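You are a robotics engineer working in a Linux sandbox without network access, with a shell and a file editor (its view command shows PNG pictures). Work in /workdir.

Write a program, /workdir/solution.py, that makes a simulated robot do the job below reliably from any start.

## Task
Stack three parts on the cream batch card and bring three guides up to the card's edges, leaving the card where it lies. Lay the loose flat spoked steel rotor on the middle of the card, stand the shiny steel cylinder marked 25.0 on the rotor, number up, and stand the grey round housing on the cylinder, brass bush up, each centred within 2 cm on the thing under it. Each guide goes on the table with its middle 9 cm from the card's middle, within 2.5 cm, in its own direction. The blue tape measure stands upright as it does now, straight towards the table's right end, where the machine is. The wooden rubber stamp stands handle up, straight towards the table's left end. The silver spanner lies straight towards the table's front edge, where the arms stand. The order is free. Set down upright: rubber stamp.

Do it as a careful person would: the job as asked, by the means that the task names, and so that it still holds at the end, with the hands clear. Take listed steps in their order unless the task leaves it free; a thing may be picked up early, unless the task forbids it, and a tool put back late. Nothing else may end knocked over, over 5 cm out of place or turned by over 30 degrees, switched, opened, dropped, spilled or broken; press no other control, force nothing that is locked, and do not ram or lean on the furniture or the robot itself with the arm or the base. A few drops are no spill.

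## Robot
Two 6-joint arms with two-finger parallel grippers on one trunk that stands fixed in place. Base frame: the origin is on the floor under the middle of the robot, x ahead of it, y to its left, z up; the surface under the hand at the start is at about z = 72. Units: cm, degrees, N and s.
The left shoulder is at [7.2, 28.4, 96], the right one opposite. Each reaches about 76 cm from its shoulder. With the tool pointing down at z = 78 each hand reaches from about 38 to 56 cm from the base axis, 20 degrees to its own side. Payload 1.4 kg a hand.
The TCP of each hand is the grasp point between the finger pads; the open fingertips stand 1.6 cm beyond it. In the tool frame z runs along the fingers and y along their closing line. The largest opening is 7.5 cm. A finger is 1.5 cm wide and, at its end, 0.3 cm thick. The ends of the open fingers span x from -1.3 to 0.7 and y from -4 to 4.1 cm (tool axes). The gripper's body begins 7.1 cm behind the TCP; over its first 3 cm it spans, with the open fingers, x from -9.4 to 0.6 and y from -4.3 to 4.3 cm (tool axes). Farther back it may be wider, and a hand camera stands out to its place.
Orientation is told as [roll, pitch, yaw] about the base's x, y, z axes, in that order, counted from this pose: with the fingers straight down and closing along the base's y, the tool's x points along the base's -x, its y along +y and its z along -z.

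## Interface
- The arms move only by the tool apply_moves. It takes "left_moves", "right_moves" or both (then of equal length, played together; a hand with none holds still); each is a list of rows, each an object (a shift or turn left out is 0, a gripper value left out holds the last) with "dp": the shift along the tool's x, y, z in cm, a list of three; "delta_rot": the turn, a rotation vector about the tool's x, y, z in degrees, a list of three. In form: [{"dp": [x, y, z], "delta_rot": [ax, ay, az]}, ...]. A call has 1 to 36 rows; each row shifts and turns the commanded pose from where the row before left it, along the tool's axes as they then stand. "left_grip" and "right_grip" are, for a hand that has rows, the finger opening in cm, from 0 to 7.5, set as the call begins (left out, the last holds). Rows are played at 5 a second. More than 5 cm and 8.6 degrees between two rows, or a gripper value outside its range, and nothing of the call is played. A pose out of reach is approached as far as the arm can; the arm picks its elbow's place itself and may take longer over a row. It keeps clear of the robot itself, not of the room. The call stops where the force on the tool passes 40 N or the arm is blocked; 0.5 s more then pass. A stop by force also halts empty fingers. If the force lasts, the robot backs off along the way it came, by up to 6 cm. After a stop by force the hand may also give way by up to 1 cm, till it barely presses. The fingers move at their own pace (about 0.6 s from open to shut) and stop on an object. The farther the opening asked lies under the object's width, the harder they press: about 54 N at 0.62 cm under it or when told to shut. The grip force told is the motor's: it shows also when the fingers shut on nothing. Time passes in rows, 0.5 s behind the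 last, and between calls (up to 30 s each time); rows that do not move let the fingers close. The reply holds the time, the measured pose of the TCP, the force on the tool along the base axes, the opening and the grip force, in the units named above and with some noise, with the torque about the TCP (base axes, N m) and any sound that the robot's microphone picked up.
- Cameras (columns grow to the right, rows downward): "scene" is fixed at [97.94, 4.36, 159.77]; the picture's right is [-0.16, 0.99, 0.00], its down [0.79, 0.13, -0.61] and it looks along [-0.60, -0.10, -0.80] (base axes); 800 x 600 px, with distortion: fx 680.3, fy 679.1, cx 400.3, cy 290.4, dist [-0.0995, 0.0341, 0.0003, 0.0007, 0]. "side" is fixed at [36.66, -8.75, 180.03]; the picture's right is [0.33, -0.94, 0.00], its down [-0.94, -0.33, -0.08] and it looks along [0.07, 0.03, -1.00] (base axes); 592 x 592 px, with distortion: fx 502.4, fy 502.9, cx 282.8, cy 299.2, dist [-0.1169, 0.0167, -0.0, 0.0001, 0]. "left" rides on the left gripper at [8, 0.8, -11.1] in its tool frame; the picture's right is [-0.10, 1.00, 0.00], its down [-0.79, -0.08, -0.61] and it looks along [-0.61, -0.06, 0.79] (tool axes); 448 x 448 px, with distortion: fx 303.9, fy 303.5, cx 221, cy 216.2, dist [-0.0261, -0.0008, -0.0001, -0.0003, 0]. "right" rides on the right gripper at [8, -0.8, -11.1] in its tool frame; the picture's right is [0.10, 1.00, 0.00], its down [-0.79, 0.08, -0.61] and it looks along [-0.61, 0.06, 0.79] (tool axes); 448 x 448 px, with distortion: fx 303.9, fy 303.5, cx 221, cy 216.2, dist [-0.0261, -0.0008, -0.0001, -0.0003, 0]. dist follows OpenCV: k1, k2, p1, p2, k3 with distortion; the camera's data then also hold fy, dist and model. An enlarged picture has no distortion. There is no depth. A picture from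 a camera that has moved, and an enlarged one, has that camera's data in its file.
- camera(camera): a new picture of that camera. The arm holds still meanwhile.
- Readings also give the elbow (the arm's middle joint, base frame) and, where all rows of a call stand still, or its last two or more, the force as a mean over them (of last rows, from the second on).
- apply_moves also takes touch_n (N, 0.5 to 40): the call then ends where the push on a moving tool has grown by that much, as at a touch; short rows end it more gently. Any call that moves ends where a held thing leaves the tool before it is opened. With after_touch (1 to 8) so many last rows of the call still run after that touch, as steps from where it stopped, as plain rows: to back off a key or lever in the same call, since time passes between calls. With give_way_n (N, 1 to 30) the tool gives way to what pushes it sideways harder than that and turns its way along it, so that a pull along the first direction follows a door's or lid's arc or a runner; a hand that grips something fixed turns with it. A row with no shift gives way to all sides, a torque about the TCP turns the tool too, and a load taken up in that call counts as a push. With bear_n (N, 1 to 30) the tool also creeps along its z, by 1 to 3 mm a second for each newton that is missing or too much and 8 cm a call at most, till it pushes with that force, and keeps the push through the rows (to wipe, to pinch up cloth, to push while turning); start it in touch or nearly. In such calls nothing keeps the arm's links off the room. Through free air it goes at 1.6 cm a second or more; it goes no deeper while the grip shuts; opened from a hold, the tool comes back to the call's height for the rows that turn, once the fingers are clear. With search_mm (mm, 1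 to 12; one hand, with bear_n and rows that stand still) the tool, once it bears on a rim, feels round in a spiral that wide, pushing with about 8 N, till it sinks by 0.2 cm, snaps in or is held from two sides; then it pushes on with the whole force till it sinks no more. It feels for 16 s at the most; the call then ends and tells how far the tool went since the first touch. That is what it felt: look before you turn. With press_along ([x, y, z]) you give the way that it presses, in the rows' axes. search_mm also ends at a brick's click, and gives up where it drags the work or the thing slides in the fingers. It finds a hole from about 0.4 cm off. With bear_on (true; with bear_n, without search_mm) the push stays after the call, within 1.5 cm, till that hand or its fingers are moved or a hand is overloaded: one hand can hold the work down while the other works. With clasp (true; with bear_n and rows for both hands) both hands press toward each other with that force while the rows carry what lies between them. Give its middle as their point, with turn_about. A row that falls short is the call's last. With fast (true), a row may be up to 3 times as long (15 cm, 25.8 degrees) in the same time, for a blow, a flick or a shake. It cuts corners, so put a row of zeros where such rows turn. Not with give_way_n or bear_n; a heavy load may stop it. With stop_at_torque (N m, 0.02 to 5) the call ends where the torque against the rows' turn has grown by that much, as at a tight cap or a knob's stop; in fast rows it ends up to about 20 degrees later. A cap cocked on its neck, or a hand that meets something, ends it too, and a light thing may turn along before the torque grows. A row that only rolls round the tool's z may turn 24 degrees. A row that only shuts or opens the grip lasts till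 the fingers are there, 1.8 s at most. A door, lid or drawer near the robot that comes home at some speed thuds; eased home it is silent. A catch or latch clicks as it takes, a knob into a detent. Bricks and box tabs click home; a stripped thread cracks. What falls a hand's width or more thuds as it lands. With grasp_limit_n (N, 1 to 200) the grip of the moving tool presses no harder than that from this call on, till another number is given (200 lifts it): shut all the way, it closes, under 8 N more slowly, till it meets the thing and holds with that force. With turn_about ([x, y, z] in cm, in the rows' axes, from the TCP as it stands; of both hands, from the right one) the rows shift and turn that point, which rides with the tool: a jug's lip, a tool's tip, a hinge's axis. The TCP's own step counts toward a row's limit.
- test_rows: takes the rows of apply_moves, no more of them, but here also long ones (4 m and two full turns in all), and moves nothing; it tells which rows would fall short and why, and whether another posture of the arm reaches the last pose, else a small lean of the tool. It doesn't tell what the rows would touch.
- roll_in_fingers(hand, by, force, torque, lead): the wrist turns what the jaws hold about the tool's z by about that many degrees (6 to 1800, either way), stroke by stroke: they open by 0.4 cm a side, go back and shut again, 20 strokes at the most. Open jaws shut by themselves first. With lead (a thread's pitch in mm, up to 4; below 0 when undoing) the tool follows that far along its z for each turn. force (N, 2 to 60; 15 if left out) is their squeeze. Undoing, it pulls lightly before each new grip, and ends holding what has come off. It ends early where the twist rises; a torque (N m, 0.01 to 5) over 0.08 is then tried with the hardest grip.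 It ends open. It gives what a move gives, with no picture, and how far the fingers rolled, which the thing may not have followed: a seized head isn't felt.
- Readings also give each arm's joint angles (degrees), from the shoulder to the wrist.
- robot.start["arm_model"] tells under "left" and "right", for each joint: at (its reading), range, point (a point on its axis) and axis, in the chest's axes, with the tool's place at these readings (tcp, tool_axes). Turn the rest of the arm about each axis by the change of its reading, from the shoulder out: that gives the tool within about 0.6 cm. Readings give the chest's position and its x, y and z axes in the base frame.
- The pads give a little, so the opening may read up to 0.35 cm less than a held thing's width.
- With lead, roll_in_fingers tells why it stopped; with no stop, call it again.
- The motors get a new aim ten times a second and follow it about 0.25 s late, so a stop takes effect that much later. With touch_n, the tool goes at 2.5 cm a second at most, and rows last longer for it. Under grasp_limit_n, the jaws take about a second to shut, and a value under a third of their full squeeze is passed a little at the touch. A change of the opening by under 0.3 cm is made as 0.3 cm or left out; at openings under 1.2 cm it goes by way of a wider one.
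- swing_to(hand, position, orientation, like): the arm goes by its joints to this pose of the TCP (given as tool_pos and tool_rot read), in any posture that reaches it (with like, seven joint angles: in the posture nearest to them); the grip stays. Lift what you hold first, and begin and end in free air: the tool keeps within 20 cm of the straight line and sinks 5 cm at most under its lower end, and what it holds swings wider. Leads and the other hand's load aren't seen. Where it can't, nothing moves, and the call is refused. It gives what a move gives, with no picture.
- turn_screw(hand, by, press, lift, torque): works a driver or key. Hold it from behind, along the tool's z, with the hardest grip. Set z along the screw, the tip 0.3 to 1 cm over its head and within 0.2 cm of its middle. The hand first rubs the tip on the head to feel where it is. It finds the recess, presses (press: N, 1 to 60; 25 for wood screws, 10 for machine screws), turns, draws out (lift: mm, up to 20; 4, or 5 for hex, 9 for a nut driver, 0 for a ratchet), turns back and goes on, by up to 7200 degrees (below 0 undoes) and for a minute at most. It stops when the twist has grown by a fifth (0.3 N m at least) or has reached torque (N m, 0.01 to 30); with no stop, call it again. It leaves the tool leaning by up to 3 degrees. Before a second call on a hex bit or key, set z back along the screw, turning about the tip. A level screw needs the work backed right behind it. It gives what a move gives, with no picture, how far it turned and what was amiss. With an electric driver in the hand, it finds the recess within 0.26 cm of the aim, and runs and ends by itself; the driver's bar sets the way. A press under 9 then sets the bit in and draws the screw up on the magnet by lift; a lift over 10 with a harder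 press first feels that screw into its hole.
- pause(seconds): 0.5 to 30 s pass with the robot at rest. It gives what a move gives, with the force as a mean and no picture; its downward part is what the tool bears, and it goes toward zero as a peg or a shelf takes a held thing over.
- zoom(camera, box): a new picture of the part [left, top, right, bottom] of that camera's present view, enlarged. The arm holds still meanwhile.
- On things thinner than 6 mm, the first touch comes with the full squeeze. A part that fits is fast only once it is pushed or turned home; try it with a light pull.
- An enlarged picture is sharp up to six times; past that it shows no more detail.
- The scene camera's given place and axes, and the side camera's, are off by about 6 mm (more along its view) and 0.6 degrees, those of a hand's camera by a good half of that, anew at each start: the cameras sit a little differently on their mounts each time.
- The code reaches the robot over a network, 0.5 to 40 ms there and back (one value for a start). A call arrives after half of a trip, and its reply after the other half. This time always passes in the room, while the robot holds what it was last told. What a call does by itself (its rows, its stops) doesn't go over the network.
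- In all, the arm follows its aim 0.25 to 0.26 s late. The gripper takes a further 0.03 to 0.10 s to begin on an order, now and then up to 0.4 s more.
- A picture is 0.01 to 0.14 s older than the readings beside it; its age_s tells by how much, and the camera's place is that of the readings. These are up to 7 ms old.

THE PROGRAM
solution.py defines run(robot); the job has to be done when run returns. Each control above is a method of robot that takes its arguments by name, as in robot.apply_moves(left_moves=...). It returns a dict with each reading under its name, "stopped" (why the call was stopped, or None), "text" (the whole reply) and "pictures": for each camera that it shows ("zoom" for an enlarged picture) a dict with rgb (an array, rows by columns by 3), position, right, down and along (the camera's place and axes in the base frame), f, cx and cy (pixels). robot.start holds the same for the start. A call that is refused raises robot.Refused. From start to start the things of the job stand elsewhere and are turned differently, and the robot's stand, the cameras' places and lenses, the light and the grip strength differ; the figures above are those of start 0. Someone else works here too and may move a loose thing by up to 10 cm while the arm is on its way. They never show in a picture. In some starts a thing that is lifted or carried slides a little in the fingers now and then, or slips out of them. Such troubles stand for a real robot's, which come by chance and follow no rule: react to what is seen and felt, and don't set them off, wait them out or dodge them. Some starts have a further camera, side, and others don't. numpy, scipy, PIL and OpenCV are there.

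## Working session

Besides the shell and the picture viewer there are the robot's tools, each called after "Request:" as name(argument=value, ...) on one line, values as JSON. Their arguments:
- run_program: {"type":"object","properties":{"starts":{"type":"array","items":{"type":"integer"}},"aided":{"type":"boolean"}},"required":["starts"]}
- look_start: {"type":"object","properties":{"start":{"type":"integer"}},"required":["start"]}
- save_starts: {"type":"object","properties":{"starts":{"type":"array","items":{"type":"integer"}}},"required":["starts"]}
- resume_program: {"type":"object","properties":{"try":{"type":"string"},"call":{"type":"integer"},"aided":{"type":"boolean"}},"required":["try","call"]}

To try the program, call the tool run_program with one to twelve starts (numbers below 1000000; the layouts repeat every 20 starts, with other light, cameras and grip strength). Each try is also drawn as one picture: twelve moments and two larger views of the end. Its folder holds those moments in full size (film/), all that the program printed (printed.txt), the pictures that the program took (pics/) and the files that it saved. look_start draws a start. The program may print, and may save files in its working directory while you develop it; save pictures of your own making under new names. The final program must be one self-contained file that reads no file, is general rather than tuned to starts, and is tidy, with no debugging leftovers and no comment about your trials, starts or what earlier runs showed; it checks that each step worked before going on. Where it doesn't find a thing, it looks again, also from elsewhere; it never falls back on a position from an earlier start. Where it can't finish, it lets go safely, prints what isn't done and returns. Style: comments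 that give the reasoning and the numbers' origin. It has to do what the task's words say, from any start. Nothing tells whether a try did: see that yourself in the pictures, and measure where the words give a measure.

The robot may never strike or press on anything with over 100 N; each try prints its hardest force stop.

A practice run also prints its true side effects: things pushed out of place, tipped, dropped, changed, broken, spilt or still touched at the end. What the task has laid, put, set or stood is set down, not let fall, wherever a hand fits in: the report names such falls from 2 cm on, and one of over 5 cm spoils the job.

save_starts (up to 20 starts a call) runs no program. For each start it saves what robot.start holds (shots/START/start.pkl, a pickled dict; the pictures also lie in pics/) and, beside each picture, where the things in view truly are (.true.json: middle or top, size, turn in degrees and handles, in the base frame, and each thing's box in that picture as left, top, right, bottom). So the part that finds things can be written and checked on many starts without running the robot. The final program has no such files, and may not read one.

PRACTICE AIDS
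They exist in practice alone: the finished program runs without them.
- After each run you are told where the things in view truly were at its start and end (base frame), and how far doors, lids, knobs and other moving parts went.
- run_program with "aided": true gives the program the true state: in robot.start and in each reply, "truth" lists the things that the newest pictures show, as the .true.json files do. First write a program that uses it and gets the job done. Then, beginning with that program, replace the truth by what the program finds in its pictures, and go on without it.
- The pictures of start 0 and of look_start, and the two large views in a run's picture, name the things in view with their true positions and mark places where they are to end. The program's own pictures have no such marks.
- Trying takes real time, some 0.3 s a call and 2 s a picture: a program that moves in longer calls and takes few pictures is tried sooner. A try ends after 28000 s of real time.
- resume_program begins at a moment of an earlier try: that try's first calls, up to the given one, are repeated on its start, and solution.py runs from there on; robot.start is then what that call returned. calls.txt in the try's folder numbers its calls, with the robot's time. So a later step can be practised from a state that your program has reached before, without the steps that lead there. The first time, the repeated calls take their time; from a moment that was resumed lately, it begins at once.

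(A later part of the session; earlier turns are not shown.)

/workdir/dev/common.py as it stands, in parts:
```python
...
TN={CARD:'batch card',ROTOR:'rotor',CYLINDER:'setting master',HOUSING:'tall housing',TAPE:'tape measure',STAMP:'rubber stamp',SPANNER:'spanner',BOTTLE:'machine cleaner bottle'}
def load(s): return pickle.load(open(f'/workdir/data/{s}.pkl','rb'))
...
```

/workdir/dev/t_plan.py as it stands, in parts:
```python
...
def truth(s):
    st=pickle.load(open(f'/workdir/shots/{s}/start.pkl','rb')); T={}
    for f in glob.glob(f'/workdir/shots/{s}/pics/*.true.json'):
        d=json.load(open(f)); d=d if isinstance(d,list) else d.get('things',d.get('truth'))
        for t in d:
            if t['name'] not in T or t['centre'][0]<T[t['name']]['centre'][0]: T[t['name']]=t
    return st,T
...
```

```bash
cd /workdir; cat src/4_belief.py src/5_plan.py
```

```text
# ---------------------------------------------------------------- what is where

Thing = namedtuple('Thing', 'pose hand under')    # pose: in the base frame, or in the holding hand's


class Belief:
    """A Kalman filter over named blocks of six errors each:

    a fixed camera:   shift and turn from where it is told to be
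    (hand, 'mount'):  the same for that hand's camera, in tool axes
    (hand, 'joints'): what the joints' true angles differ by from their readings
    (hand, 'play'):   shift and turn of the tool from backlash and bending; it fades with travel
    a thing:          shift and turn from the pose noted in self.things

    The starting spreads are the ones that the robot's description gives.  Those of the play
    are what is left in the hands' pictures once steady joint errors are fitted."""

    PLAY = np.array([0.2, 0.2, 0.2, 0.35, 0.35, 0.35])

    def __init__(self):
        keys = ['scene', 'side', *itertools.product(HANDS, ('mount', 'joints', 'play')), *SHAPES]
        self.index = {key: np.arange(6) + 6 * i for i, key in enumerate(keys)}
        self.x, self.P = np.zeros(6 * len(keys)), np.zeros((6 * len(keys),) * 2)
        self.things = {}
        self.q, self.opening = {}, {}       # each hand's latest readings
        for camera in ('scene', 'side'):
            self.restart(camera, [0.7] * 3 + [0.6] * 3)
        for hand in HANDS:
            self.restart((hand, 'mount'), [0.3] * 3 + [0.4] * 3)
            self.restart((hand, 'joints'), [1.2, 1.2, 1.5, 2.2, 2.2, 2.2])
            self.restart((hand, 'play'), self.PLAY)

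    def restart(self, key, sigma):
        self.fade(key, 0, sigma)

    def fade(self, key, keep, sigma):
        """Keep a share of what is known of a block and fill up with new doubt."""
        i = self.index[key]
        self.x[i] *= keep
        self.P[i] *= keep
        self.P[:, i] *= keep
        self.loosen(key, np.sqrt(1 - keep ** 2) * np.asarray(sigma))

    def loosen(self, key, sigma):
        i = self.index[key]
        self.P[i, i] += np.square(sigma)

    def read(self, reply):
        for hand in HANDS:
            q = inverse(hand, *read_pose(reply, hand))
            if hand in self.q:
                travel = np.abs(q - self.q[hand]).max()
                self.fade((hand, 'play'), np.exp(-travel / 40), self.PLAY)
            self.q[hand], self.opening[hand] = q, reply[hand + '_opening']

    # ---- poses, for the estimate or for a trial state x

    def error(self, key, x=None):
        return (self.x if x is None else x)[self.index[key]]

    def tool(self, hand, x=None):
        pose = forward(hand, self.q[hand] + self.error((hand, 'joints'), x))
        return shifted(pose, self.error((hand, 'play'), x))

    def readings_for(self, hand, pose):
        """The joint readings at which the tool truly has this pose, or these poses."""
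        play = self.error((hand, 'play'))
        return inverse(hand, pose[0] - play[:3], spin(-play[3:]) @ pose[1]) - self.error((hand, 'joints'))

    def camera(self, view, x=None):
        if view.camera not in HANDS:
            return shifted(view.told, self.error(view.camera, x))
        mount = compose(invert(forward(view.camera, self.q[view.camera])), view.told)
        return compose(self.tool(view.camera, x), shifted(mount, self.error((view.camera, 'mount'), x)))

    def pose(self, name, x=None):
        thing = self.things[name]
        pose = shifted(thing.pose, self.error(name, x))
        return compose(self.tool(thing.hand, x), pose) if thing.hand else pose

    def bodies(self, name):
        pose = self.pose(name)
        return [place(pose, part) for part in SHAPES[name].parts]

    def arm(self, hand):
        return arm_bodies(hand, self.q[hand] + self.error((hand, 'joints')), self.opening[hand])

    # ---- things come, go and change hands

    def stand(self, name, p, yaw, under=None, doubt=3.0):
        """Note a thing as upright on the table, or on the part under it."""
        z = self.pose(under)[0][2] + SHAPES[under].height if under else TABLE
        self.things[name] = Thing((np.r_[p[:2], z], turn(Z, yaw)), None, under)
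        height, tilt = (0.1, 2) if under else (0.03, 0.2)
        self.restart(name, [doubt, doubt, height, tilt, tilt, 10 if SHAPES[name].period else 0])

    def hold(self, name, hand):
        """Note a thing as held: the pads centre it and square it to their faces."""
        p, R = compose(invert(self.tool(hand)), self.pose(name))
        if GRIPS[name].lengthwise:
            R = R @ turn(Z, -wrap(np.degrees(np.arctan2(R[1, 0], R[1, 1])), 180))
        self.things[name] = Thing((p * [1, 0, 1], R), hand, None)
        self.restart(name, [0.2, 0.1, 0.2, 1.5, 2, 1.5])
        self.fade((hand, 'play'), 0.7, self.PLAY)

    def allow_slip(self, name, amount):
        """A held thing may have slid along the pads, and turned about where they pinch it."""
        R = self.things[name].pose[1]
        lever = np.radians(np.cross(Y, -R[:, 2] * (GRIPS[name].tip + GRIPS[name].depth)))
        ways = amount * np.array([np.r_[0.5 * X, 0, 0, 0], np.r_[0.5 * Z, 0, 0, 0], 6 * np.r_[lever, Y]])
        self.P[np.ix_(self.index[name], self.index[name])] += ways.T @ ways

    def allow_nudge(self, name, cm):
        """A standing thing may have been shifted, and turned to match."""
        shape = SHAPES[name]
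        self.loosen(name, [cm, cm, 0, 0, 0, np.degrees(cm / shape.radius) / 2 if shape.period else 0])

    def doubt(self, name):
        return np.sqrt(np.diag(self.P)[self.index[name][:3]].max())

    def held(self, hand):
        return next((name for name, thing in self.things.items() if thing.hand == hand), None)

    def on_top_of(self, name):
        return next((other for other, thing in self.things.items() if thing.under == name), None)

    def forget(self, name):
        """Drop a thing, and all that stood on it, from what is known."""
        while name in self.things:
            del self.things[name]
            name = self.on_top_of(name)

    # ---- pictures

    def view(self, camera, picture):
        view = View(camera, picture)
        view.pose = self.camera(view)
        if camera in HANDS:
            to_camera = compose(invert(view.pose), self.tool(camera))
            view.nearby = [place(to_camera, body) for body in gripper(self.opening[camera])]
        return view

    def clear_for(self, view, name, others):
        """Mask of the pixels in which neither an arm nor one of the others can hide a thing."""
        def distance(thing):
            return np.linalg.norm(place(self.pose(thing), SHAPES[thing].middle) - view.pose[0])

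        nearer = [other for other in others if other in self.things and other not in (name, CARD)
                  and (name == CARD or name not in self.things or distance(other) < distance(name))]
        bodies = [body for other in nearer for body in self.bodies(other)]
        return view.clear(bodies + [body for hand in HANDS if hand != view.camera for body in self.arm(hand)])

    def linearise(self, apparent, keys, noise):
        """Slope of an apparent pose over some blocks of the state, and that pose's covariance."""
        guess, H = apparent(self.x), np.zeros((6, len(self.x)))
        for i in {i for key in keys for i in self.index[key]}:
            x = self.x.copy()
            x[i] += 0.01
            H[:, i] = difference(apparent(x), guess) / 0.01
        return guess, H, H @ self.P @ H.T + np.diag(np.square(noise))

    def update(self, guess, H, spread, found):
        """Take in a fit that was made against 'spread', so it already is the posterior."""
        gain = self.P @ H.T @ np.linalg.inv(spread)
        self.x += gain @ difference(found.pose, guess)
        self.P -= gain @ (spread - found.spread) @ gain.T
        self.P = (self.P + self.P.T) / 2

    def see_fingers(self, view):
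        """Learn from its view of the fingers how a hand's camera is mounted."""
        hand, view = view.camera, copy.copy(view)
        view.nearby, view.pose = [], self.camera(view)

        def apparent(x):
            return compose(view.pose, compose(invert(self.camera(view, x)), self.tool(hand, x)))

        guess, H, spread = self.linearise(apparent, [(hand, 'mount')], [0.03] * 3 + [0.1] * 3)
        found = fit(view, Shape(fingers(self.opening[hand])), guess, spread, view.clear())
        if found.good:
            self.update(guess, H, spread, found)
        return found.good

    def see(self, view, name, rough=True):
        """Fit a known thing to a view.  True: seen; False: not there; None: out of sight.
        Without 'rough' the thing is known to lie within a pixel or two of where it is noted."""
        view.pose, shape, pose = self.camera(view), SHAPES[name], self.pose(name)
        depth = view.depth(place(pose, shape.middle))
        if depth < 4:
            return None
        clear = self.clear_for(view, name, self.things)
        in_sight = pick(clear, view.project(place(pose, outline(view, shape, pose, 60)[0]))).mean()
        if in_sight < 0.35:
            return None

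        def apparent(x):
            return compose(view.pose, compose(invert(self.camera(view, x)), self.pose(name, x)))

        holder = self.things[name].hand
        keys = [name] + ([] if view.camera in HANDS else [view.camera])
        keys += itertools.product({holder, view.camera} & set(HANDS), ('mount', 'joints', 'play'))
        # A fit is good to about a thousandth or two of the distance; looks at a glancing angle
        # or in glare are the worst.
        guess, H, spread = self.linearise(apparent, keys, [0.04 + 0.0012 * depth] * 3 + [0.5] * 3)
        # A held thing can only slide and turn in the plane of the pads.
        frame = self.tool(holder)[1].T[[2, 0, 1]] if holder else np.eye(3)
        found = fit(view, shape, guess, spread, clear, frame, rough)
        if found.good:
            self.update(guess, H, spread, found)
            return True
        return False if in_sight > 0.6 else None

    def discover(self, view, name):
        """Search a view for a thing whose place is not known."""
        view.pose = self.camera(view)
        # SHAPES lists the most telling things first, and those cannot be mistaken for later ones.
        earlier = list(SHAPES)[:list(SHAPES).index(name)]
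        found = search(view, SHAPES[name], self.clear_for(view, name, earlier))
        if not found:
            return False
        p, under = found.pose[0], None
        for other in list(self.things):
            if other in self.things and other not in earlier and CARD not in (name, other):
                if np.linalg.norm(self.pose(other)[0] - p) < 2:
                    self.forget(other)
        # A part that lies in line with the top of the one it belongs on stands on it.
        if UNDER.get(name) in self.things:
            top = self.pose(UNDER[name])[0] + SHAPES[UNDER[name]].height * Z
            ray = p - view.pose[0]
            there = p + ray * (top[2] - p[2]) / ray[2]
            if np.linalg.norm(there - top) < 2.5:
                p, under = there, UNDER[name]
        self.stand(name, p, yaw_of(found.pose[1]), under, doubt=5)
        if not self.see(view, name, rough=False):
            self.forget(name)
        return name in self.things


# ---------------------------------------------------------------- planning

# width: between the pads; opening: while the fingers pass it; tip: the fingertips' height over
# the thing's foot; depth: from the tips to the middle of the pinch; lengthwise: the fingers
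# have to close square to the thing's length.
Grip = namedtuple('Grip', 'width opening tip depth lengthwise')
GRIPS = {
    ROTOR: Grip(5.4, 7.5, 0.12, 0.3, False),        # its rim is 0.85 high
    CYLINDER: Grip(4.8, 7.0, 0.35, 1.0, False),
    HOUSING: Grip(4.8, 7.0, 0.35, 0.9, False),
    TAPE: Grip(3.2, 6.0, 2.4, 1.9, True),
    STAMP: Grip(3.1, 5.6, 4.4, 1.8, False),         # by the knob, so it hangs upright
    SPANNER: Grip(1.3, 3.6, 0.03, 0.3, True),       # its shaft lies from 0.25 to 0.6 high
}
# Each guide's offset from the card's middle, its yaw along the card's edge, and how far it may
# be turned from that before a corner would come to lie on the card.
BESIDE = {TAPE: (-9 * Y, 0, 18), STAMP: (9 * Y, 0, 25), SPANNER: (-9 * X, 90, 15)}

# Where a thing is to stand: yaw is None if any will do, under is None on the table or card.
Spot = namedtuple('Spot', 'p yaw slack under')
Plan = namedtuple('Plan', 'cost hand heading tilt')
NO_PLAN = Plan(np.inf, None, 0, 0)
DIRECTIONS = np.vstack([Z] + [ring(np.cos(a), np.sin(a), count=24) for a in np.radians([-30, 0, 20, 40, 60, 75])])
HOVER = 6.0      # the first look is taken from this far back along the fingers


def goal_of(belief, name):
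    if name in UNDER:
        return Spot(belief.pose(UNDER[name])[0] + SHAPES[UNDER[name]].height * Z, None, 0, UNDER[name])
    offset, yaw, slack = BESIDE.get(name, (0, None, 0))
    return Spot(belief.pose(CARD)[0] + offset, yaw, slack, None)


def yaw_cost(spot, yaw):
    if spot.yaw is None:
        return np.zeros(np.shape(yaw))
    off = np.abs(wrap(yaw - spot.yaw, 180))
    return np.where(off <= spot.slack, 2 * (off / spot.slack) ** 2, np.inf)


def grasp_pose(name, foot, R):
    """The tool's pose, or poses, with these axes that grip a thing standing at 'foot'."""
    grip = GRIPS[name]
    # The pinch lies on the blade's middle line, moved towards the corner that a tilt puts lowest.
    pinch = [-0.3 * grip.depth, 0, FINGER[0][0] - grip.depth] - 0.4 * R[..., 2, :1] * X
    p = foot - (R @ pinch[..., None])[..., 0]
    p[..., 2] = foot[2] + grip.tip - (R[..., 2, :] @ FINGERTIP.T).min(-1)
    return p, R


def over(name, pose):
    """From a grasp straight up, till the fingertips are 1.5 cm over the thing."""
    return raised(pose, SHAPES[name].height - GRIPS[name].tip + 1.5)


def hover(name, pose):
    p, R = over(name, pose)
    return p - HOVER * R[..., 2], R


def sample(way, step):
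    """Poses along straight legs through the given ones.  They lie at most 'step' cm apart, 2.5
    degrees counting as 1 cm, and closer towards both ends, which eases the start and stop."""
    points, turns = np.array([p for p, _ in way]), Rotation.from_matrix([R for _, R in way])
    legs = np.maximum(np.linalg.norm(np.diff(points, axis=0), axis=1),
                      np.degrees((turns[1:] * turns[:-1].inv()).magnitude()) / 2.5)
    marks = np.r_[0, np.cumsum(legs + 1e-6)]
    count = int(marks[-1] / step) + 3
    pace = np.cumsum(np.minimum(np.minimum(np.arange(count) + 1, count - np.arange(count)), 3))
    along = np.minimum(pace / pace[-1] * marks[-1], marks[-1])
    return np.stack([np.interp(along, marks, c) for c in points.T], 1), Slerp(marks, turns)(along).as_matrix()


class Room:
    """What one hand has to keep clear of.  Each body is kept as how far it reaches in a fixed
    set of directions; a gap along any of them is a lower bound of the true distance."""

    def __init__(self, belief, hand, without=()):
        self.belief, self.hand = belief, hand
        standing = [name for name, thing in belief.things.items() if not thing.hand]
        places = np.array([belief.pose(name)[0] for name in standing] + [[0, 0, 0]])
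        # The bins (16 cm high) and the machine stand beyond all things and beyond the work area.
        back, right = max(places[:, 0].max() + 9, WORK_AREA[1] + 1), min(places[:, 1].min() - 13, -53)
        fixed = [PLATFORM, lattice((back, 200), (-200, 200), (0, TABLE + 17)),
                 lattice((-200, 200), (-200, right), (0, 300))]
        other = HANDS[1 - HANDS.index(hand)]
        padded = [(body, 0.5) for body in fixed] + [(body, 2) for body in belief.arm(other)]
        padded += [(body, 1.2 if name == BOTTLE else 0) for name in standing
                   if name != CARD and name not in without for body in belief.bodies(name)]
        self.reach = np.array([(body @ DIRECTIONS.T).max(0) + pad for body, pad in padded], np.float32)

    def gap(self, body):
        low = (body @ DIRECTIONS.T).min(-2).astype(np.float32)
        return (low[..., None, :] - self.reach).max(-1).min(-1)

    def check(self, poses, opening, load=()):
        """For each tool pose the joints' margin, and the gap around the arm and its load."""
        margin = joint_margin(self.belief.readings_for(self.hand, poses))
        gap, reached = np.full(margin.shape, -9.0), margin > -5
        poses = poses[0][reached], poses[1][reached]
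        bodies = arm_bodies(self.hand, inverse(self.hand, *poses), opening)
        gaps = [self.gap(body) for body in bodies + [place(poses, body) for body in load]]
        gaps += [body[..., 2].min(-1) - TABLE for body in bodies[4:]]      # only the blades may go low
        gap[reached] = np.min(gaps, 0)
        return margin, gap

    def cost(self, poses, opening):
        """Poses cost more near a joint's limit or an obstacle, and cannot be used at either."""
        margin, gap = self.check(poses, opening)
        cost = 3 * ramp(-margin, -20, 0) ** 2 + 6 * ramp(-gap, -3, -0.5) ** 2
        return np.where((margin > 0) & (gap > 0.5), cost, np.inf)


def parts_under(belief, spot):
    names = [spot.under]
    while names[-1]:
        names.append(belief.things[names[-1]].under)
    return names


def plan_transfer(belief, name, start, yaw, spot, hands=HANDS):
    """The best way to grip a thing at 'start' so that it can also be set down on 'spot'.  The
    tilt is the same at both, which keeps the thing upright; far places need up to 45 degrees."""
    grip, best = GRIPS[name], NO_PLAN
    tilts, headings = np.arange(-20., 51, 5), np.arange(-120., 121, 7.5)
    banks = np.array([0., -8, 8, -16, 16] if name == SPANNER else [0.])      # a flat thing may land on an edge
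    first = wrap(yaw + np.array([0, 180])) if grip.lengthwise else headings
    body = place((spot.p, turn(Z, spot.yaw or 0)), SHAPES[name].corners)
    for hand in hands:
        def costs(room, p, heading, R):
            pose = grasp_pose(name, p, R)
            aside = wrap(heading - yaw_of((p - FOOT[hand])[:, None]))
            return (np.max([room.cost(pose, grip.opening), room.cost(over(name, pose), grip.opening)], 0)
                    + (0 if grip.lengthwise else (aside / 60) ** 2))

        room = Room(belief, hand, [name, *parts_under(belief, spot)])
        if room.gap(body) < 0.8:
            break
        heading, tilt, bank = np.meshgrid(headings, tilts, banks, indexing='ij')
        put = (costs(room, spot.p, heading, aimed(heading, tilt, bank)) + (bank / 10) ** 2).min(2)
        if np.isinf(put).all():
            continue
        room = Room(belief, hand, [name, *parts_under(belief, Spot(start, None, 0, belief.things[name].under))])
        heading, tilt = np.meshgrid(first, tilts, indexing='ij')
        R = aimed(heading, tilt)
        take = costs(room, start, heading, R) + 0.3 * room.cost(hover(name, grasp_pose(name, start, R)), 7.5)
        turned = yaw_cost(spot, yaw + headings - first[:, None])
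        total = take + (put + turned[:, :, None]).min(1) + ((tilts - 8) / 25) ** 2
        i, j = np.unravel_index(total.argmin(), total.shape)
        if total[i, j] < best.cost:
            best = Plan(total[i, j], hand, first[i], tilts[j])
    return best


def put_pose(belief, name, spot, yaw, bank):
    """The tool's pose, or poses, that stand the held thing on a spot."""
    R = turn(Z, yaw) @ turn(X, bank)
    p = spot.p - Z * (R[..., 2, :] @ SHAPES[name].corners.T).min(-1)[..., None] * (np.abs(bank) > 0)[..., None]
    tool = invert(shifted(belief.things[name].pose, belief.error(name)))
    return p + R @ tool[0], R @ tool[1]


def plan_put(belief, name, spot):
    """The best yaw and bank to set the held thing down with, as it now lies in the hand."""
    hand = belief.things[name].hand
    room = Room(belief, hand, parts_under(belief, spot))
    yaw, bank = np.meshgrid(np.arange(-180., 180, 3), [0., -8, 8, -16, 16] if name == SPANNER else [0.])
    pose = put_pose(belief, name, spot, yaw, bank)
    aside = wrap(yaw_of(-pose[1]) - yaw_of((spot.p - FOOT[hand])[:, None]))
    cost = (np.max([room.cost(pose, GRIPS[name].opening), room.cost(over(name, pose), GRIPS[name].opening)], 0)
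            + (0 if GRIPS[name].lengthwise else (aside / 60) ** 2) + yaw_cost(spot, yaw) + (bank / 10) ** 2)
    cost[room.gap(place((spot.p, turn(Z, yaw)), SHAPES[name].corners)) < 0.5] = np.inf
    best = np.unravel_index(cost.argmin(), cost.shape)
    return None if np.isinf(cost[best]) else (yaw[best], bank[best])


def on_table(ground, p, beyond):
    """Whether p lies within the hull of the places where things have stood, or little beyond."""
    return cv2.pointPolygonTest(cv2.convexHull(np.float32(ground)[:, :2].copy()), tuple(p[:2]), True) > -beyond


def spare_spots(belief, name, ground, near):
    """Free places on the table to set a thing aside on, those close to 'near' first."""
    room = Room(belief, HANDS[0], [name])
    taken = [belief.pose(CARD)[0] + offset for offset in (0, *(b[0] for b in BESIDE.values()))]
    x0, x1, y0, y1 = WORK_AREA
    spots = []
    for p in sorted(lattice(np.arange(x0, x1, 2.), np.arange(y0, y1, 2.), (TABLE,)),
                    key=lambda p: np.linalg.norm(p - near)):
        if (on_table(ground, p, -1) and all(np.linalg.norm(p - spot.p) > 5 for spot in spots)
                and np.linalg.norm(p - taken, axis=1).min() > SHAPES[name].radius + 4.5
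                and room.gap(p + lathe(*[(SHAPES[name].radius, z) for z in (0, SHAPES[name].height)])) > 2.5):
            spots.append(Spot(p, None, 0, None))
    return spots


def plan_route(belief, hand, goal, opening, ground):
    """Waypoints to a goal: up, across by way of one point, and down.  A load is kept low and
    over the table, so that it has not far to fall should it slip."""
    room, start, name = Room(belief, hand), belief.tool(hand), belief.held(hand)
    load = [place(invert(start), body) for body in belief.bodies(name)] if name else []
    ends = room.check((np.array([start[0], goal[0]]), np.array([start[1], goal[1]])), opening, load)
    across = goal[0] - start[0]
    sideways, half_turned = unit(np.cross(Z, across)), spin(spin_of(goal[1] @ start[1].T) / 2) @ start[1]
    options = []
    for rise, aside, level in itertools.product((0, 2, 4, 7, 10, 14, 18), range(-24, 25, 4), (True, False)):
        ups = rise + level * np.maximum([across[2], -across[2]], 0)
        via = start[0] + across / 2 + aside * sideways + ups.mean() * Z
        if aside == 0 or not name or on_table(ground, via, 3):
            way = [start, raised(start, ups[0]), (via, half_turned), raised(goal, ups[1]), goal]
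            length = sum(np.linalg.norm(b[0] - a[0]) for a, b in zip(way, way[1:]))
            options.append((0.05 * length + (0.5 * rise if name else 0) + 0.01 * abs(aside), way))
    best = np.inf, None
    for cost, way in sorted(options, key=lambda option: option[0]):
        if cost > best[0]:
            break
        margin, gap = room.check(sample(way, 2), opening, load)
        if margin.min() > min(0, ends[0].min() - 1) and gap.min() > min(1, ends[1].min() - 0.2):
            best = min(best, (cost + 2 * (ramp(-gap, -3, 0) ** 2).sum(), way), key=lambda option: option[0])
    return best[1]
```

```bash
cd /workdir; cat src/6_job.py; cat dev/common.py dev/t_plan.py
```

```text
# ---------------------------------------------------------------- moving

class Setback(Exception):
    """A step did not go as it should; the job takes stock and tries again."""


class Arm:
    """Moves one hand to true poses.  Friction holds each joint back by a dead band, so the
    command is kept that far ahead of each joint, on the side that it is moving to."""

    # Four fifths of the measured bands: to fall short is mended by a second move.
    LEAD = 0.8 * np.array([0.18, 0.9, 0.5, 0.35, 0.28, 0.3])

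    def __init__(self, robot, belief, hand):
        self.robot, self.belief, self.hand = robot, belief, hand
        self.forget_command()

    def forget_command(self):
        """At the start and after a stop, the command stands where the hand is."""
        self.command, self.side = self.belief.q[self.hand], np.zeros(6)

    def play(self, rows, opening=None):
        arguments = {self.hand + '_moves': rows}
        if opening is not None:
            arguments[self.hand + '_grip'] = opening
        reply = self.robot.apply_moves(**arguments)
        self.belief.read(reply)
        name = self.belief.held(self.hand)
        if reply['stopped']:
            self.forget_command()
        if name and self.belief.opening[self.hand] < GRIPS[name].width - 0.9:
            self.belief.forget(name)
            raise Setback(f'the {name} has slipped out of the fingers')
        if reply['stopped']:
            raise Setback(f'the {self.hand} arm was stopped: {reply["stopped"]}')

    def grip(self, opening):
        self.play([{}] * 4, opening)

    def move(self, way, step=1.0, opening=None):
        """Go along straight legs through these poses, 'step' cm a row."""
        q = self.belief.q[self.hand]
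        offset, rows = self.command - q - self.LEAD * self.side, []
        aims = self.belief.readings_for(self.hand, sample([self.belief.tool(self.hand), *way], step))
        if joint_margin(aims).min() < min(-6, joint_margin(q) - 1):
            raise Setback(f'the {self.hand} hand cannot reach where it has to go')
        for aim in aims:
            self.side = np.clip(self.side + (aim - q) / 0.1, -1, 1)
            command = aim + offset + self.LEAD * self.side
            p, R = compose(invert(forward(self.hand, self.command)), forward(self.hand, command))
            rows.append({'dp': p.tolist(), 'delta_rot': spin_of(R).tolist()})
            q, self.command = aim, command
        rows.append({})       # a still row, so that the next picture finds the hand at rest
        for i in range(0, len(rows), 36):
            self.play(rows[i:i + 36], opening)

    def miss(self, pose):
        return np.linalg.norm(self.belief.tool(self.hand)[0] - pose[0])

    def settle(self, pose, within):
        """Go to a pose nearby and mend what friction leaves of the way."""
        for _ in range(3):
            if self.miss(pose) > within:
                self.move([pose], 0.7)
                if self.miss(pose) > 1.5:
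                    raise Setback(f'something holds the {self.hand} hand back')

    def lower_till_touch(self):
        """Go down in steps till the hand no longer follows.  The arm gives 3 to 4 N a cm, so
        the step that is not followed presses with about 1 N."""
        for _ in range(8):
            before = self.belief.tool(self.hand)
            self.move([raised(before, -0.3)], 0.3)
            if before[0][2] - self.belief.tool(self.hand)[0][2] < 0.12:
                return
        raise Setback('the held thing meets nothing to stand on')


# ---------------------------------------------------------------- the job

# Parked, the hands are over the beam's ends, out of the cameras' and each other's way.
PARK = {'right': (np.array([24., -35, 98]), aimed(-12, 15)), 'left': (np.array([21., 43, 98]), aimed(40, 15))}
# Lookouts for the hands' cameras (y, heading, tilt), high enough to clear anything on the table.
LOOKOUTS = {'right': [(-30, 0, 0), (-14, 15, 15), (-32, -10, 25)], 'left': [(22, -5, 25), (10, -20, 0)]}
# Nearer than this to its goal a thing counts as in place: about half of what the task allows,
# and for the cylinder well within the rotor's raised hub, which alone carries it.
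IN_PLACE = {ROTOR: 1.0, CYLINDER: 0.6, HOUSING: 0.9, TAPE: 1.3, STAMP: 1.3, SPANNER: 1.3}


class Job:
    def __init__(self, robot):
        self.robot, self.belief = robot, Belief()
        self.belief.read(robot.start)
        self.arms = {hand: Arm(robot, self.belief, hand) for hand in HANDS}
        self.fixed = [camera for camera in ('scene', 'side') if camera in robot.start['pictures']]
        self.mounted = set()      # hands whose camera has been squared with their fingers
        self.ground = []          # places where things have stood, so there is table
        self.lost = set()         # things that no search has found

    # ---- looking

    def snap(self, camera, box=None):
        if box is None:
            reply = self.robot.camera(camera=camera)
        else:
            reply = self.robot.zoom(camera=camera, box=[int(n) for n in box])
        self.belief.read(reply)
        return reply['pictures'][camera if box is None else 'zoom']

    def enlarged(self, camera, points):
        """A fixed camera's view of some points, enlarged at least twice; None if out of sight."""
        whole = View(camera, self.robot.start['pictures'][camera])
        uv = whole.project(points)
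        low, high = np.clip(uv.min(0), 0, whole.size), np.clip(uv.max(0), 0, whole.size)
        if (high - low).min() < 40:
            return None
        counts = np.ceil((high - low) / (0.45 * whole.size)).astype(int)
        size = (high - low + 30 * (counts - 1)) / counts          # tiles overlap by 30 pixels
        corners = [low + (size - 30) * cell for cell in np.ndindex(*counts)]
        return self.belief.view(camera, stitch([self.snap(camera, [*c, *(c + size)]) for c in corners]))

    def look(self, hand, first=None):
        """Fit all things near a hand to its picture; what was seen of each."""
        belief = self.belief
        view = belief.view(hand, self.snap(hand))
        if hand not in self.mounted and not belief.held(hand) and belief.see_fingers(view):
            self.mounted.add(hand)
            view = belief.view(hand, view.picture)
        distance = {name: np.linalg.norm(belief.pose(name)[0] - view.pose[0]) for name in belief.things}
        names = sorted(distance, key=lambda name: (name != first, distance[name]))
        return {name: belief.see(view, name) for name in names if distance[name] < 45 and name != BOTTLE}

    def look_from_afar(self, names):
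        """Fit these things to the fixed cameras' pictures, till one of them has seen each."""
        seen = dict.fromkeys(names)
        for camera in self.fixed:
            left = [name for name in names if not seen[name]]
            if left:
                room = np.vstack([place(self.belief.pose(name), SHAPES[name].box) for name in left])
                view = self.enlarged(camera, np.vstack([room + d for d in lattice((-5, 5), (-5, 5), (0,))]))
                for name in left if view else ():
                    result = self.belief.see(view, name)
                    seen[name] = seen[name] if result is None else result
        return seen

    def wide_views(self):
        """Views of the whole table, at rising cost: as the arms stand, with them parked, and
        from the hands' lookouts."""
        x0, x1, y0, y1 = WORK_AREA
        area = lattice(np.linspace(x0 - 3, x1 + 5, 5), np.linspace(y0 - 3, y1 + 3, 5), (TABLE, TABLE + 23))
        if not all(self.parked(hand) for hand in HANDS):
            yield self.enlarged(self.fixed[0], area)
            self.park(*HANDS)
        for camera in self.fixed:
            yield self.enlarged(camera, area)
        for hand in HANDS:
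            for y, heading, tilt in LOOKOUTS[hand]:
                self.travel(hand, (np.array([32., y, 99]), aimed(heading, tilt)), 7.5)
                self.look(hand)
                yield self.belief.view(hand, self.snap(hand))
            self.park(hand)

    def find(self, names):
        """Search for these things till all are found or no view is left."""
        for view in filter(None, self.wide_views()):
            for name in SHAPES:
                if name in names and name not in self.belief.things and self.belief.discover(view, name):
                    self.ground.append(self.belief.pose(name)[0])
            if all(name in self.belief.things for name in names):
                return
        self.lost |= set(names) - set(self.belief.things)

    # ---- getting about

    def travel(self, hand, goal, opening=None):
        belief = self.belief
        way = plan_route(belief, hand, goal, max(opening or 0, belief.opening[hand]), self.ground)
        if way is None:
            raise Setback(f'there is no clear way for the {hand} hand')
        self.arms[hand].move(way[1:], 2 if belief.held(hand) else 3, opening)

    def parked(self, hand):
        return self.arms[hand].miss(PARK[hand]) < 4

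    def park(self, *hands):
        for hand in hands:
            if not self.parked(hand):
                self.travel(hand, PARK[hand])

    # ---- one thing from here to there

    def sight(self, hand, name, nudge):
        """Make sure with the hand's camera that a standing thing is where it is thought to be."""
        self.belief.allow_nudge(name, nudge)
        if not self.look(hand, name).get(name):
            self.belief.forget(name)
            raise Setback(f'the {name} is not where it was')

    def pick_up(self, name, spot, plan):
        belief, hand, arm, grip = self.belief, plan.hand, self.arms[plan.hand], GRIPS[name]

        def grasp():
            p, R = belief.pose(name)
            square = wrap(yaw_of(R) - plan.heading, 180) if grip.lengthwise else 0
            return grasp_pose(name, p, aimed(plan.heading + square, plan.tilt))

        self.park(*(other for other in HANDS if other != hand))
        self.travel(hand, hover(name, grasp()), 7.5)
        # The fixed cameras go first: unlike the hand's, they cannot take a thing that somebody
        # has moved for an error of the arm.
        belief.allow_nudge(name, 0.3)
        if self.look_from_afar([name])[name] is False:
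            belief.forget(name)
            raise Setback(f'the {name} is not where it was')
        self.sight(hand, name, 0.12 * SHAPES[name].radius)
        p, R = belief.pose(name)
        plan = plan_transfer(belief, name, p, yaw_of(R), spot or goal_of(belief, name), [hand])
        if plan is NO_PLAN:
            raise Setback(f'seen from near, the {name} cannot be taken this way')
        self.travel(hand, over(name, grasp()), grip.opening)
        self.sight(hand, name, 0.2)
        arm.settle(over(name, grasp()), 0.25)
        arm.settle(raised(grasp(), 0.4), 0.4)
        belief.allow_nudge(name, 0.1)
        self.look(hand, name)
        arm.settle(grasp(), 0.12)
        arm.grip(0)
        if abs(belief.opening[hand] - grip.width) > 0.6:
            arm.grip(grip.opening)
            belief.forget(name)
            raise Setback(f'the fingers have missed the {name}')
        belief.hold(name, hand)
        arm.move([raised(belief.tool(hand), 2.2)], 0.7)

    def look_at_load(self, hand, name, slip):
        self.belief.allow_slip(name, slip)
        self.look(hand, name)
        if self.belief.doubt(name) > 0.35:
            self.look_from_afar([name])

    def put_down(self, name, spot):
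        belief, hand = self.belief, self.belief.things[name].hand
        arm, grip = self.arms[hand], GRIPS[name]

        def target():
            return spot or goal_of(belief, name)

        self.look_at_load(hand, name, 0.7)
        turned = plan_put(belief, name, target())
        if turned is None:
            raise Setback(f'the {name} cannot be set down in its place')
        self.travel(hand, raised(put_pose(belief, name, target(), *turned), 2.2))
        for slip, height, within in ((1, 1.5, 0.3), (0.3, 0.6, 0.15), (0.2, 0.15, 0.12)):
            self.look_at_load(hand, name, slip)
            arm.settle(raised(put_pose(belief, name, target(), *turned), height), within)
        arm.lower_till_touch()
        p, R = belief.pose(name)
        belief.stand(name, p, yaw_of(R), target().under, doubt=0.6)
        arm.grip(min(grip.width + 1.2, 7.5))
        belief.fade((hand, 'play'), 0.7, belief.PLAY)
        arm.move([over(name, belief.tool(hand))], 0.7)
        arm.move([raised(belief.tool(hand), 2)], 1, 7.5)
        self.sight(hand, name, 0)

    # ---- what to do next

    def offset(self, name):
        """How far a thing is from its goal; infinite if that or the thing's footing is amiss."""
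        things = self.belief.things
        under = UNDER.get(name)
        if name not in things or CARD not in things or things[name].hand or things[name].under != under:
            return np.inf
        return np.linalg.norm((self.belief.pose(name)[0] - goal_of(self.belief, name).p)[:2])

    def in_place(self, name):
        return self.offset(name) < IN_PLACE[name] and (name not in UNDER or self.in_place(UNDER[name]))

    def next_step(self):
        """The thing to move next, a spare spot for it or None for its goal, and the plan."""
        belief, options = self.belief, []
        waiting = [name for name in STACK if not self.in_place(name)][:1]
        waiting += [name for name in GUIDES if not self.in_place(name)]
        waiting = [name for name in waiting if name in belief.things and CARD in belief.things]
        for name in waiting:
            if belief.on_top_of(name):
                continue
            p, R = belief.pose(name)
            plan = plan_transfer(belief, name, p, yaw_of(R), goal_of(belief, name))
            if plan.cost < 8:
                return name, None, plan
            options.append((plan.cost, name, None, plan))
        # No easy way is left.  A stop on the way allows another tilt or hand, and frees a place.
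        for name in waiting:
            goal, top = goal_of(belief, name), name
            while belief.on_top_of(top):
                top = belief.on_top_of(top)
            p, R = belief.pose(top)
            for spot in spare_spots(belief, top, self.ground, (p + goal.p) / 2)[:6]:
                plan = plan_transfer(belief, top, p, yaw_of(R), spot)
                if plan is not NO_PLAN:
                    onward = plan_transfer(belief, top, spot.p, yaw_of(R), goal).cost if top == name else 0
                    options.append((5 + plan.cost + min(onward, 50), top, spot, plan))
        cost, *step = min(options, key=lambda option: option[0], default=(np.inf,))
        return step if cost < np.inf else None

    def recover(self):
        """After a setback: set down what is held, and bring the hands up."""
        belief = self.belief
        for hand, arm in self.arms.items():
            if not self.parked(hand) and belief.tool(hand)[0][2] < TABLE + 11:
                arm.move([raised(belief.tool(hand), 1.5 if belief.held(hand) else 7)])
            name = belief.held(hand)
            if name:
                spots = spare_spots(belief, name, self.ground, belief.pose(name)[0])
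                self.put_down(name, next((s for s in [None] * bool(plan_put(belief, name, goal_of(belief, name)))
                                          + [s for s in spots[:12] if plan_put(belief, name, s)]), None))

    def confirmed(self):
        """Park the hands and see whether all that is thought to be in place still is."""
        self.park(*HANDS)
        names = [name for name in STACK + GUIDES if self.in_place(name) and not self.belief.on_top_of(name)]
        for name in names:
            self.belief.allow_nudge(name, 0.3)
        seen = self.look_from_afar([CARD] * bool(names) + names)
        for name in names:
            if seen[name] is False:
                self.belief.forget(name)
        return all(self.in_place(name) for name in names)

    def run(self):
        belief, troubled = self.belief, False
        for hand in HANDS:
            if belief.see_fingers(belief.view(hand, self.robot.start['pictures'][hand])):
                self.mounted.add(hand)
        for _ in range(30):        # six moves are needed; the rest is for setbacks
            try:
                if troubled:
                    self.recover()
                    troubled = False
                if not belief.things:
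                    self.park(*HANDS)
                missing = set(SHAPES) - set(belief.things) - self.lost
                if missing:
                    self.find(missing)
                step = self.next_step()
                if step:
                    name, spot, plan = step
                    self.pick_up(name, spot, plan)
                    self.put_down(name, spot)
                elif self.confirmed():
                    break
            except (Setback, self.robot.Refused) as setback:
                print('Setback:', setback)
                troubled = True
        undone = [name for name in STACK + GUIDES if not self.in_place(name)]
        print('Not in place: ' + ', '.join(undone) if undone else 'All six things are in place.')


def run(robot):
    Job(robot).run()
import pickle, os, sys, time
_src=''.join(open('/workdir/src/'+f).read() for f in sorted(os.listdir('/workdir/src')) if f[0].isdigit())
open('/tmp/sol_joined.py','w').write(_src)
exec(compile(_src,'/tmp/sol_joined.py','exec'))
TN={CARD:'batch card',ROTOR:'rotor',CYLINDER:'setting master',HOUSING:'tall housing',TAPE:'tape measure',STAMP:'rubber stamp',SPANNER:'spanner',BOTTLE:'machine cleaner bottle'}
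def load(s): return pickle.load(open(f'/workdir/data/{s}.pkl','rb'))
def true_pose(T,n):
    t=T[TN[n]]; R=turn(Z,t['yaw']+(180 if n==BOTTLE else 0)); return np.array([*t['centre'][:2],72.])-(.8*R[:,0] if n==BOTTLE else 0),R
def draw(view,shape,pose,size=300,text='',room=None):
    pts,_=outline(view,shape,pose,150); uv=view.project(place(pose,pts)); c=(uv.min(0)+uv.max(0))/2; r=np.ptp(uv,axis=0).max()*.62+4
    k=size/(2*r); A=np.array([[k,0,size/2-k*c[0]],[0,k,size/2-k*c[1]]])
    im=cv2.warpAffine(np.clip(view.rgb[...,::-1],0,255).astype(np.uint8),A,(size,size),flags=cv2.INTER_CUBIC)
    for p in uv: cv2.circle(im,tuple(np.rint((A@[*p,1])*16).astype(int)),12,(0,0,255),-1,cv2.LINE_AA,4)
    cv2.putText(im,text,(2,12),0,.42,(0,255,255),1); return im
def grid(ims,nc,out):
    ims=list(ims)
    while len(ims)%nc: ims.append(np.zeros_like(ims[0]))
    cv2.imwrite(out,np.vstack([np.hstack(ims[i:i+nc]) for i in range(0,len(ims),nc)]))
STARTS=sorted(int(f[:-4]) for f in os.listdir('/workdir/data') if f[0].isdigit())
from common import *
import json,glob,sys
class Rb: pass
def truth(s):
    st=pickle.load(open(f'/workdir/shots/{s}/start.pkl','rb')); T={}
    for f in glob.glob(f'/workdir/shots/{s}/pics/*.true.json'):
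        d=json.load(open(f)); d=d if isinstance(d,list) else d.get('things',d.get('truth'))
        for t in d:
            if t['name'] not in T or t['centre'][0]<T[t['name']]['centre'][0]: T[t['name']]=t
    return st,T
def sim(s,seed=None):
    st,T=truth(s); rb=Rb(); rb.start=st; J=Job(rb); B=J.belief; out=[]; rng=np.random.default_rng(seed)
    def go(h,pose,o):
        way=plan_route(B,h,pose,o,J.ground)
        if way is None: out.append('NOROUTE')
        elif B.held(h):
            up=max(w[0][2] for w in way)-max(way[0][0][2],way[-1][0][2])
            if up>.1: out.append('^%.0f'%up)
        B.q[h]=inverse(h,*pose); B.opening[h]=o
    for h in HANDS: go(h,PARK[h],7.5)
    if TN[BOTTLE] not in T: T[TN[BOTTLE]]=dict(centre=[66.5,28.8,0],yaw=-150)
    for n in SHAPES: p,R=true_pose(T,n); B.stand(n,p,yaw_of(R)); J.ground.append(p)
    if seed is not None:
        for n in rng.permutation(STACK+GUIDES)[:3]:
            for k in range(50):
                p=B.pose(n)[0]+np.r_[rng.uniform(-8,8,2),0]; y=yaw_of(B.pose(n)[1])+rng.uniform(-25,25)
                if on_table(J.ground,p,2) and Room(B,'left',[n]).gap(place((p,turn(Z,y)),SHAPES[n].corners))>2 and np.linalg.norm(p-B.pose(CARD)[0])>9: B.stand(n,p,y); break
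    for k in range(12):
        step=J.next_step()
        if not step: break
        n,spot,pl=step; h=pl.hand
        for o in HANDS:
            if o!=h and not J.parked(o): go(o,PARK[o],7.5)
        g=grasp_pose(n,B.pose(n)[0],aimed(pl.heading,pl.tilt)); go(h,hover(n,g),7.5); go(h,over(n,g),GRIPS[n].opening); B.q[h]=inverse(h,*g); B.hold(n,h); B.q[h]=inverse(h,*raised(g,2.2))
        tg=spot or goal_of(B,n); tu=plan_put(B,n,tg)
        if tu is None: out.append('NOPUT '+n); break
        pp=put_pose(B,n,tg,*tu); out.append('%s%s:%s%d/%d>%d%s c%.0f'%(n[:3],'(relay)' if spot else '',h[0],pl.tilt,pl.heading,yaw_of(-pp[1]),'b%d'%tu[1] if tu[1] else '',pl.cost)); go(h,raised(pp,2.2),GRIPS[n].width)
        B.stand(n,tg.p,tu[0],tg.under); B.q[h]=inverse(h,*raised(over(n,pp),2)); B.opening[h]=7.5
    for h in HANDS: go(h,PARK[h],7.5)
    return ' '.join(out)+('' if all(J.in_place(n) for n in STACK+GUIDES) else ' FAIL')
if __name__=='__main__':
  for s in range(int(sys.argv[1]),int(sys.argv[2])):
    t0=time.time(); print(s,sim(s%20,s if s>=20 else None),'%.0fs'%(time.time()-t0),flush=True)
```

```bash
cd /workdir/dev; sed -i "s/if t\['name'\] not in T or/if 'centre' not in t: continue\n            if t['name'] not in T or/" t_plan.py; export OMP_NUM_THREADS=1 OPENBLAS_NUM_THREADS=1; (timeout 550 python3 t_plan.py 0 10 > /tmp/a.txt 2>&1 &  timeout 550 python3 t_plan.py 10 20 > /tmp/b.txt 2>&1; wait); cat /tmp/a.txt /tmp/b.txt
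```

```text
0 rot:r30/-45>6 c2 cyl:r30/22>4 c1 hou:r25/-15>2 c2 tap:r30/0>3 c1 rub:r35/22>16 c2 spa:r10/90>90 c1 2s
1 rot:r20/15>24 c0 cyl:r20/37>25 c0 hou:r20/15>26 c1 tap:r15/0>0 c0 rub:l25/-15>-14 c1 spa:l15/-90>-92b8 c1 2s
2 rot:r20/15>31 c0 cyl:r20/52>32 c0 hou:r20/22>31 c0 tap:r15/0>0 c0 spa:r10/90>90 c1 FAIL 2s
3 rot:r40/15>20 c2 cyl:r40/45>21 c2 hou:r40/-45>20 c7 tap:r40/0>3 c2 rub:l50/-22>-22 c3 spa:l35/-90>-97b16 c4 1s
4 rot:r20/0>10 c0 cyl:r20/37>9 c0 hou:r20/-22>7 c1 tap:r20/0>0 c0 rub:r25/37>34 c1 spa:r10/90>90 c1 2s
5 rot:r20/30>19 c0 cyl:r20/45>18 c0 hou:r25/7>19 c0 tap:r20/0>0 c0 rub:l35/-30>-29 c1 spa:l30/-90>-94b8 c1 2s
6 rot:l10/-52>-34 c0 rub:l5/-15>-14 c0 cyl:l15/-22>-47 c0 spa:l10/-90>-90 c0 tap(relay):r10/0>-72 c0 hou:r15/0>41 c0 tap:r15/108>0 c1 7s
7 rot:r10/-37>2 c0 ^2 cyl:r10/52>3 c0 hou:r10/-15>2 c0 tap:r15/0>0 c0 rub:r45/22>16 c3 spa:r10/90>90 c1 2s
8 rot:r20/-37>24 c1 cyl:r15/30>24 c0 hou:r20/-30>27 c0 tap:r15/0>0 c0 rub:l25/-15>-14 c1 spa:l10/-90>-91b8 c1 3s
9 rot:r15/-30>6 c0 ^4 cyl:r15/22>6 c0 hou:r15/-15>6 c0 tap:r15/0>0 c0 rub:r30/37>34 c1 spa:r10/90>90 c1 2s
10 rot:r15/-7>4 c0 cyl:r15/22>5 c0 hou:r20/-7>4 c0 tap:r15/0>0 c0 rub:r20/30>29 c0 ^2 spa:r10/90>90 c1 2s
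11 rot:r10/7>25 c0 cyl:r20/90>24 c1 hou:r15/-7>25 c0 rub:r25/75>66 c1 spa:r10/90>89 c1 tap(relay):r-10/0>-102 c1 NOROUTE tap:r15/78>0 c0 5s
12 rot:r20/22>28 c0 cyl:r20/30>25 c0 hou:r25/-30>27 c1 tap:r15/0>0 c0 rub:r45/52>55 c2 spa:r10/90>90 c1 2s
13 rot:r25/-15>19 c1 cyl:r30/30>17 c1 hou:r30/-15>17 c1 rub:r40/60>53 c2 spa:r10/90>90 c1 tap(relay):r0/0>-93 c0 tap:r25/87>2 c1 3s
14 rot:r25/7>9 c1 cyl:r30/45>9 c1 hou:r30/-7>10 c1 tap:r30/0>3 c1 rub:r35/30>29 c1 spa:r10/90>89 c1 1s
15 rot:r25/-30>15 c2 ^2 cyl:r15/37>15 c0 hou:r15/0>14 c0 tap:r15/0>0 c0 rub:r25/45>42 c1 spa:r10/90>90 c1 2s
16 rot:r25/-37>15 c1 cyl:r15/60>15 c0 hou:r20/-22>16 c0 tap:r15/0>0 c0 rub:r25/22>22 c0 spa:r10/-90>89 c1 2s
17 rot:r10/15>15 c0 cyl:r15/52>14 c0 hou:r10/-7>16 c0 tap:r15/0>0 c0 rub:l30/-15>-18 c3 spa:l25/-90>-93b8 c1 3s
18 rot:r40/-7>24 c2 cyl:r40/37>22 c2 hou:r40/37>22 c3 tap:r35/0>3 c1 rub:l40/-22>-22 c2 spa:l35/-90>-95b8 c2 1s
19 rot:r0/-52>6 c1 cyl:r15/45>8 c0 hou:r10/-22>7 c0 tap:r15/0>0 c0 rub:r5/45>41 c0 spa:r10/90>89 c1 3s
```

```bash
cd /workdir/dev; python3 -c "
from t_plan import *
for s in (0,2,6,11):
    st,T=truth(s)
    for n in SHAPES:
        if TN[n] in T: t=T[TN[n]]; print(s,n,t['centre'],t.get('size'),t.get('yaw'))
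d=load(20); print(type(d), d.keys() if hasattr(d,'keys') else len(d))
"; cat p_data.py
```

```text
0 card [63.8, -24.7, 72.0] [12.7, 7.6, 0.0] -90.0
0 spray bottle [61.0, 17.7, 83.2] [9.9, 5.2, 22.5] -150.0
0 housing [55.0, -42.2, 73.5] [4.8, 4.8, 3.0] -90.0
0 rubber stamp [36.1, 13.8, 75.9] [6.2, 3.2, 7.8] 0.0
0 tape measure [47.6, -36.1, 75.3] [7.2, 3.2, 6.7] 0.0
0 rotor [47.5, -26.4, 72.6] [5.4, 5.4, 1.2] 21.0
0 cylinder [44.5, -11.9, 73.2] [4.8, 4.8, 2.5] -33.0
0 spanner [35.4, -13.8, 72.4] [17.4, 3.0, 0.9] -90.0
2 card [52.4, -1.0, 72.0] [12.7, 7.6, 0.0] -90.0
2 spray bottle [66.0, 29.9, 83.2] [9.9, 5.2, 22.5] -150.0
2 housing [60.0, -30.1, 73.5] [4.8, 4.8, 3.0] -90.0
2 rubber stamp [61.7, 22.1, 75.9] [6.2, 3.2, 7.8] 0.0
2 tape measure [46.4, -28.5, 75.3] [7.2, 3.2, 6.7] 0.0
2 rotor [50.6, -15.8, 72.6] [5.4, 5.4, 1.2] 112.0
2 cylinder [41.5, 10.5, 73.2] [4.8, 4.8, 2.5] -76.0
2 spanner [36.9, -14.6, 72.4] [17.4, 3.0, 0.9] -90.0
6 card [44.1, 3.6, 72.0] [12.7, 7.6, 0.0] -90.0
6 spray bottle [56.0, 31.1, 83.2] [9.9, 5.2, 22.5] -150.0
6 housing [50.0, -28.9, 73.5] [4.8, 4.8, 3.0] -90.0
6 rubber stamp [31.4, 27.0, 75.9] [6.2, 3.2, 7.8] 0.0
6 tape measure [41.1, -35.0, 75.3] [7.2, 3.2, 6.7] 0.0
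6 rotor [33.8, -8.1, 72.6] [5.4, 5.4, 1.2] -93.0
6 cylinder [33.9, 14.5, 73.2] [4.8, 4.8, 2.5] 160.0
6 spanner [25.7, 8.2, 72.4] [17.4, 3.0, 0.9] -90.0
11 card [51.9, -7.2, 72.0] [12.7, 7.6, 0.0] -90.0
11 spray bottle [56.0, 24.4, 83.2] [9.9, 5.2, 22.5] -150.0
11 housing [50.0, -35.6, 73.5] [4.8, 4.8, 3.0] -90.0
11 rubber stamp [27.1, 16.9, 75.9] [6.2, 3.2, 7.8] 0.0
11 tape measure [27.2, -41.9, 75.3] [7.2, 3.2, 6.7] 0.0
11 rotor [42.2, -23.4, 72.6] [5.4, 5.4, 1.2] -15.0
11 cylinder [29.4, 8.2, 73.2] [4.8, 4.8, 2.5] -142.0
11 spanner [24.6, -18.8, 72.4] [17.4, 3.0, 0.9] -90.0
<class 'dict'> dict_keys(['T', 'start', 'r', 'scene', 'right', 'left', 'side', 'scene_tiles', 'side_tiles', 'zooms'])
def run(robot):
    T={}
    for t in robot.start['truth']: T.setdefault(t['name'],t)
    A={h:Arm(robot,h) for h in ('left','right')}; D=dict(T=T,start=robot.start)
    A['right'].go([(A['right'].cp+[0,0,2],tool_R(0,10)),([24,-31,98],tool_R(0,15))])
    A['left'].go([(A['left'].cp+[0,0,4],tool_R(-10,15)),([27,30,99],tool_R(0,15)),([21,43,98],tool_R(40,15))])
    D['r']=A['left'].r
    for c in robot.start['pictures']:
        r=robot.camera(camera=c); D[c]=r['pictures'][c]
        for t in r['truth']: T.setdefault(t['name'],t)
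    for c in ('scene','side'):
        if c not in D: continue
        H,W=D[c]['rgb'].shape[:2]; D[c+'_tiles']=[]
        for i in (0,1):
            for j in (0,1):
                b=[int(.47*W*i),int(.47*H*j),int(W*(.53+.47*i)),int(H*(.53+.47*j))]
                D[c+'_tiles'].append(robot.zoom(camera=c,box=b)['pictures']['zoom'])
    D['zooms']={}
    for n,rad in (('rotor',7),('batch card',10),('setting master',7),('tall housing',7),('tape measure',8),('rubber stamp',8),('spanner',12),('machine cleaner bottle',16)):
        if n in T:
            try: D['zooms'][n]=zoom_at(robot,'scene',np.array(T[n]['centre']),rad)
            except robot.Refused as e: print(n,e)
    pickle.dump(D,open('data.pkl','wb'))
```

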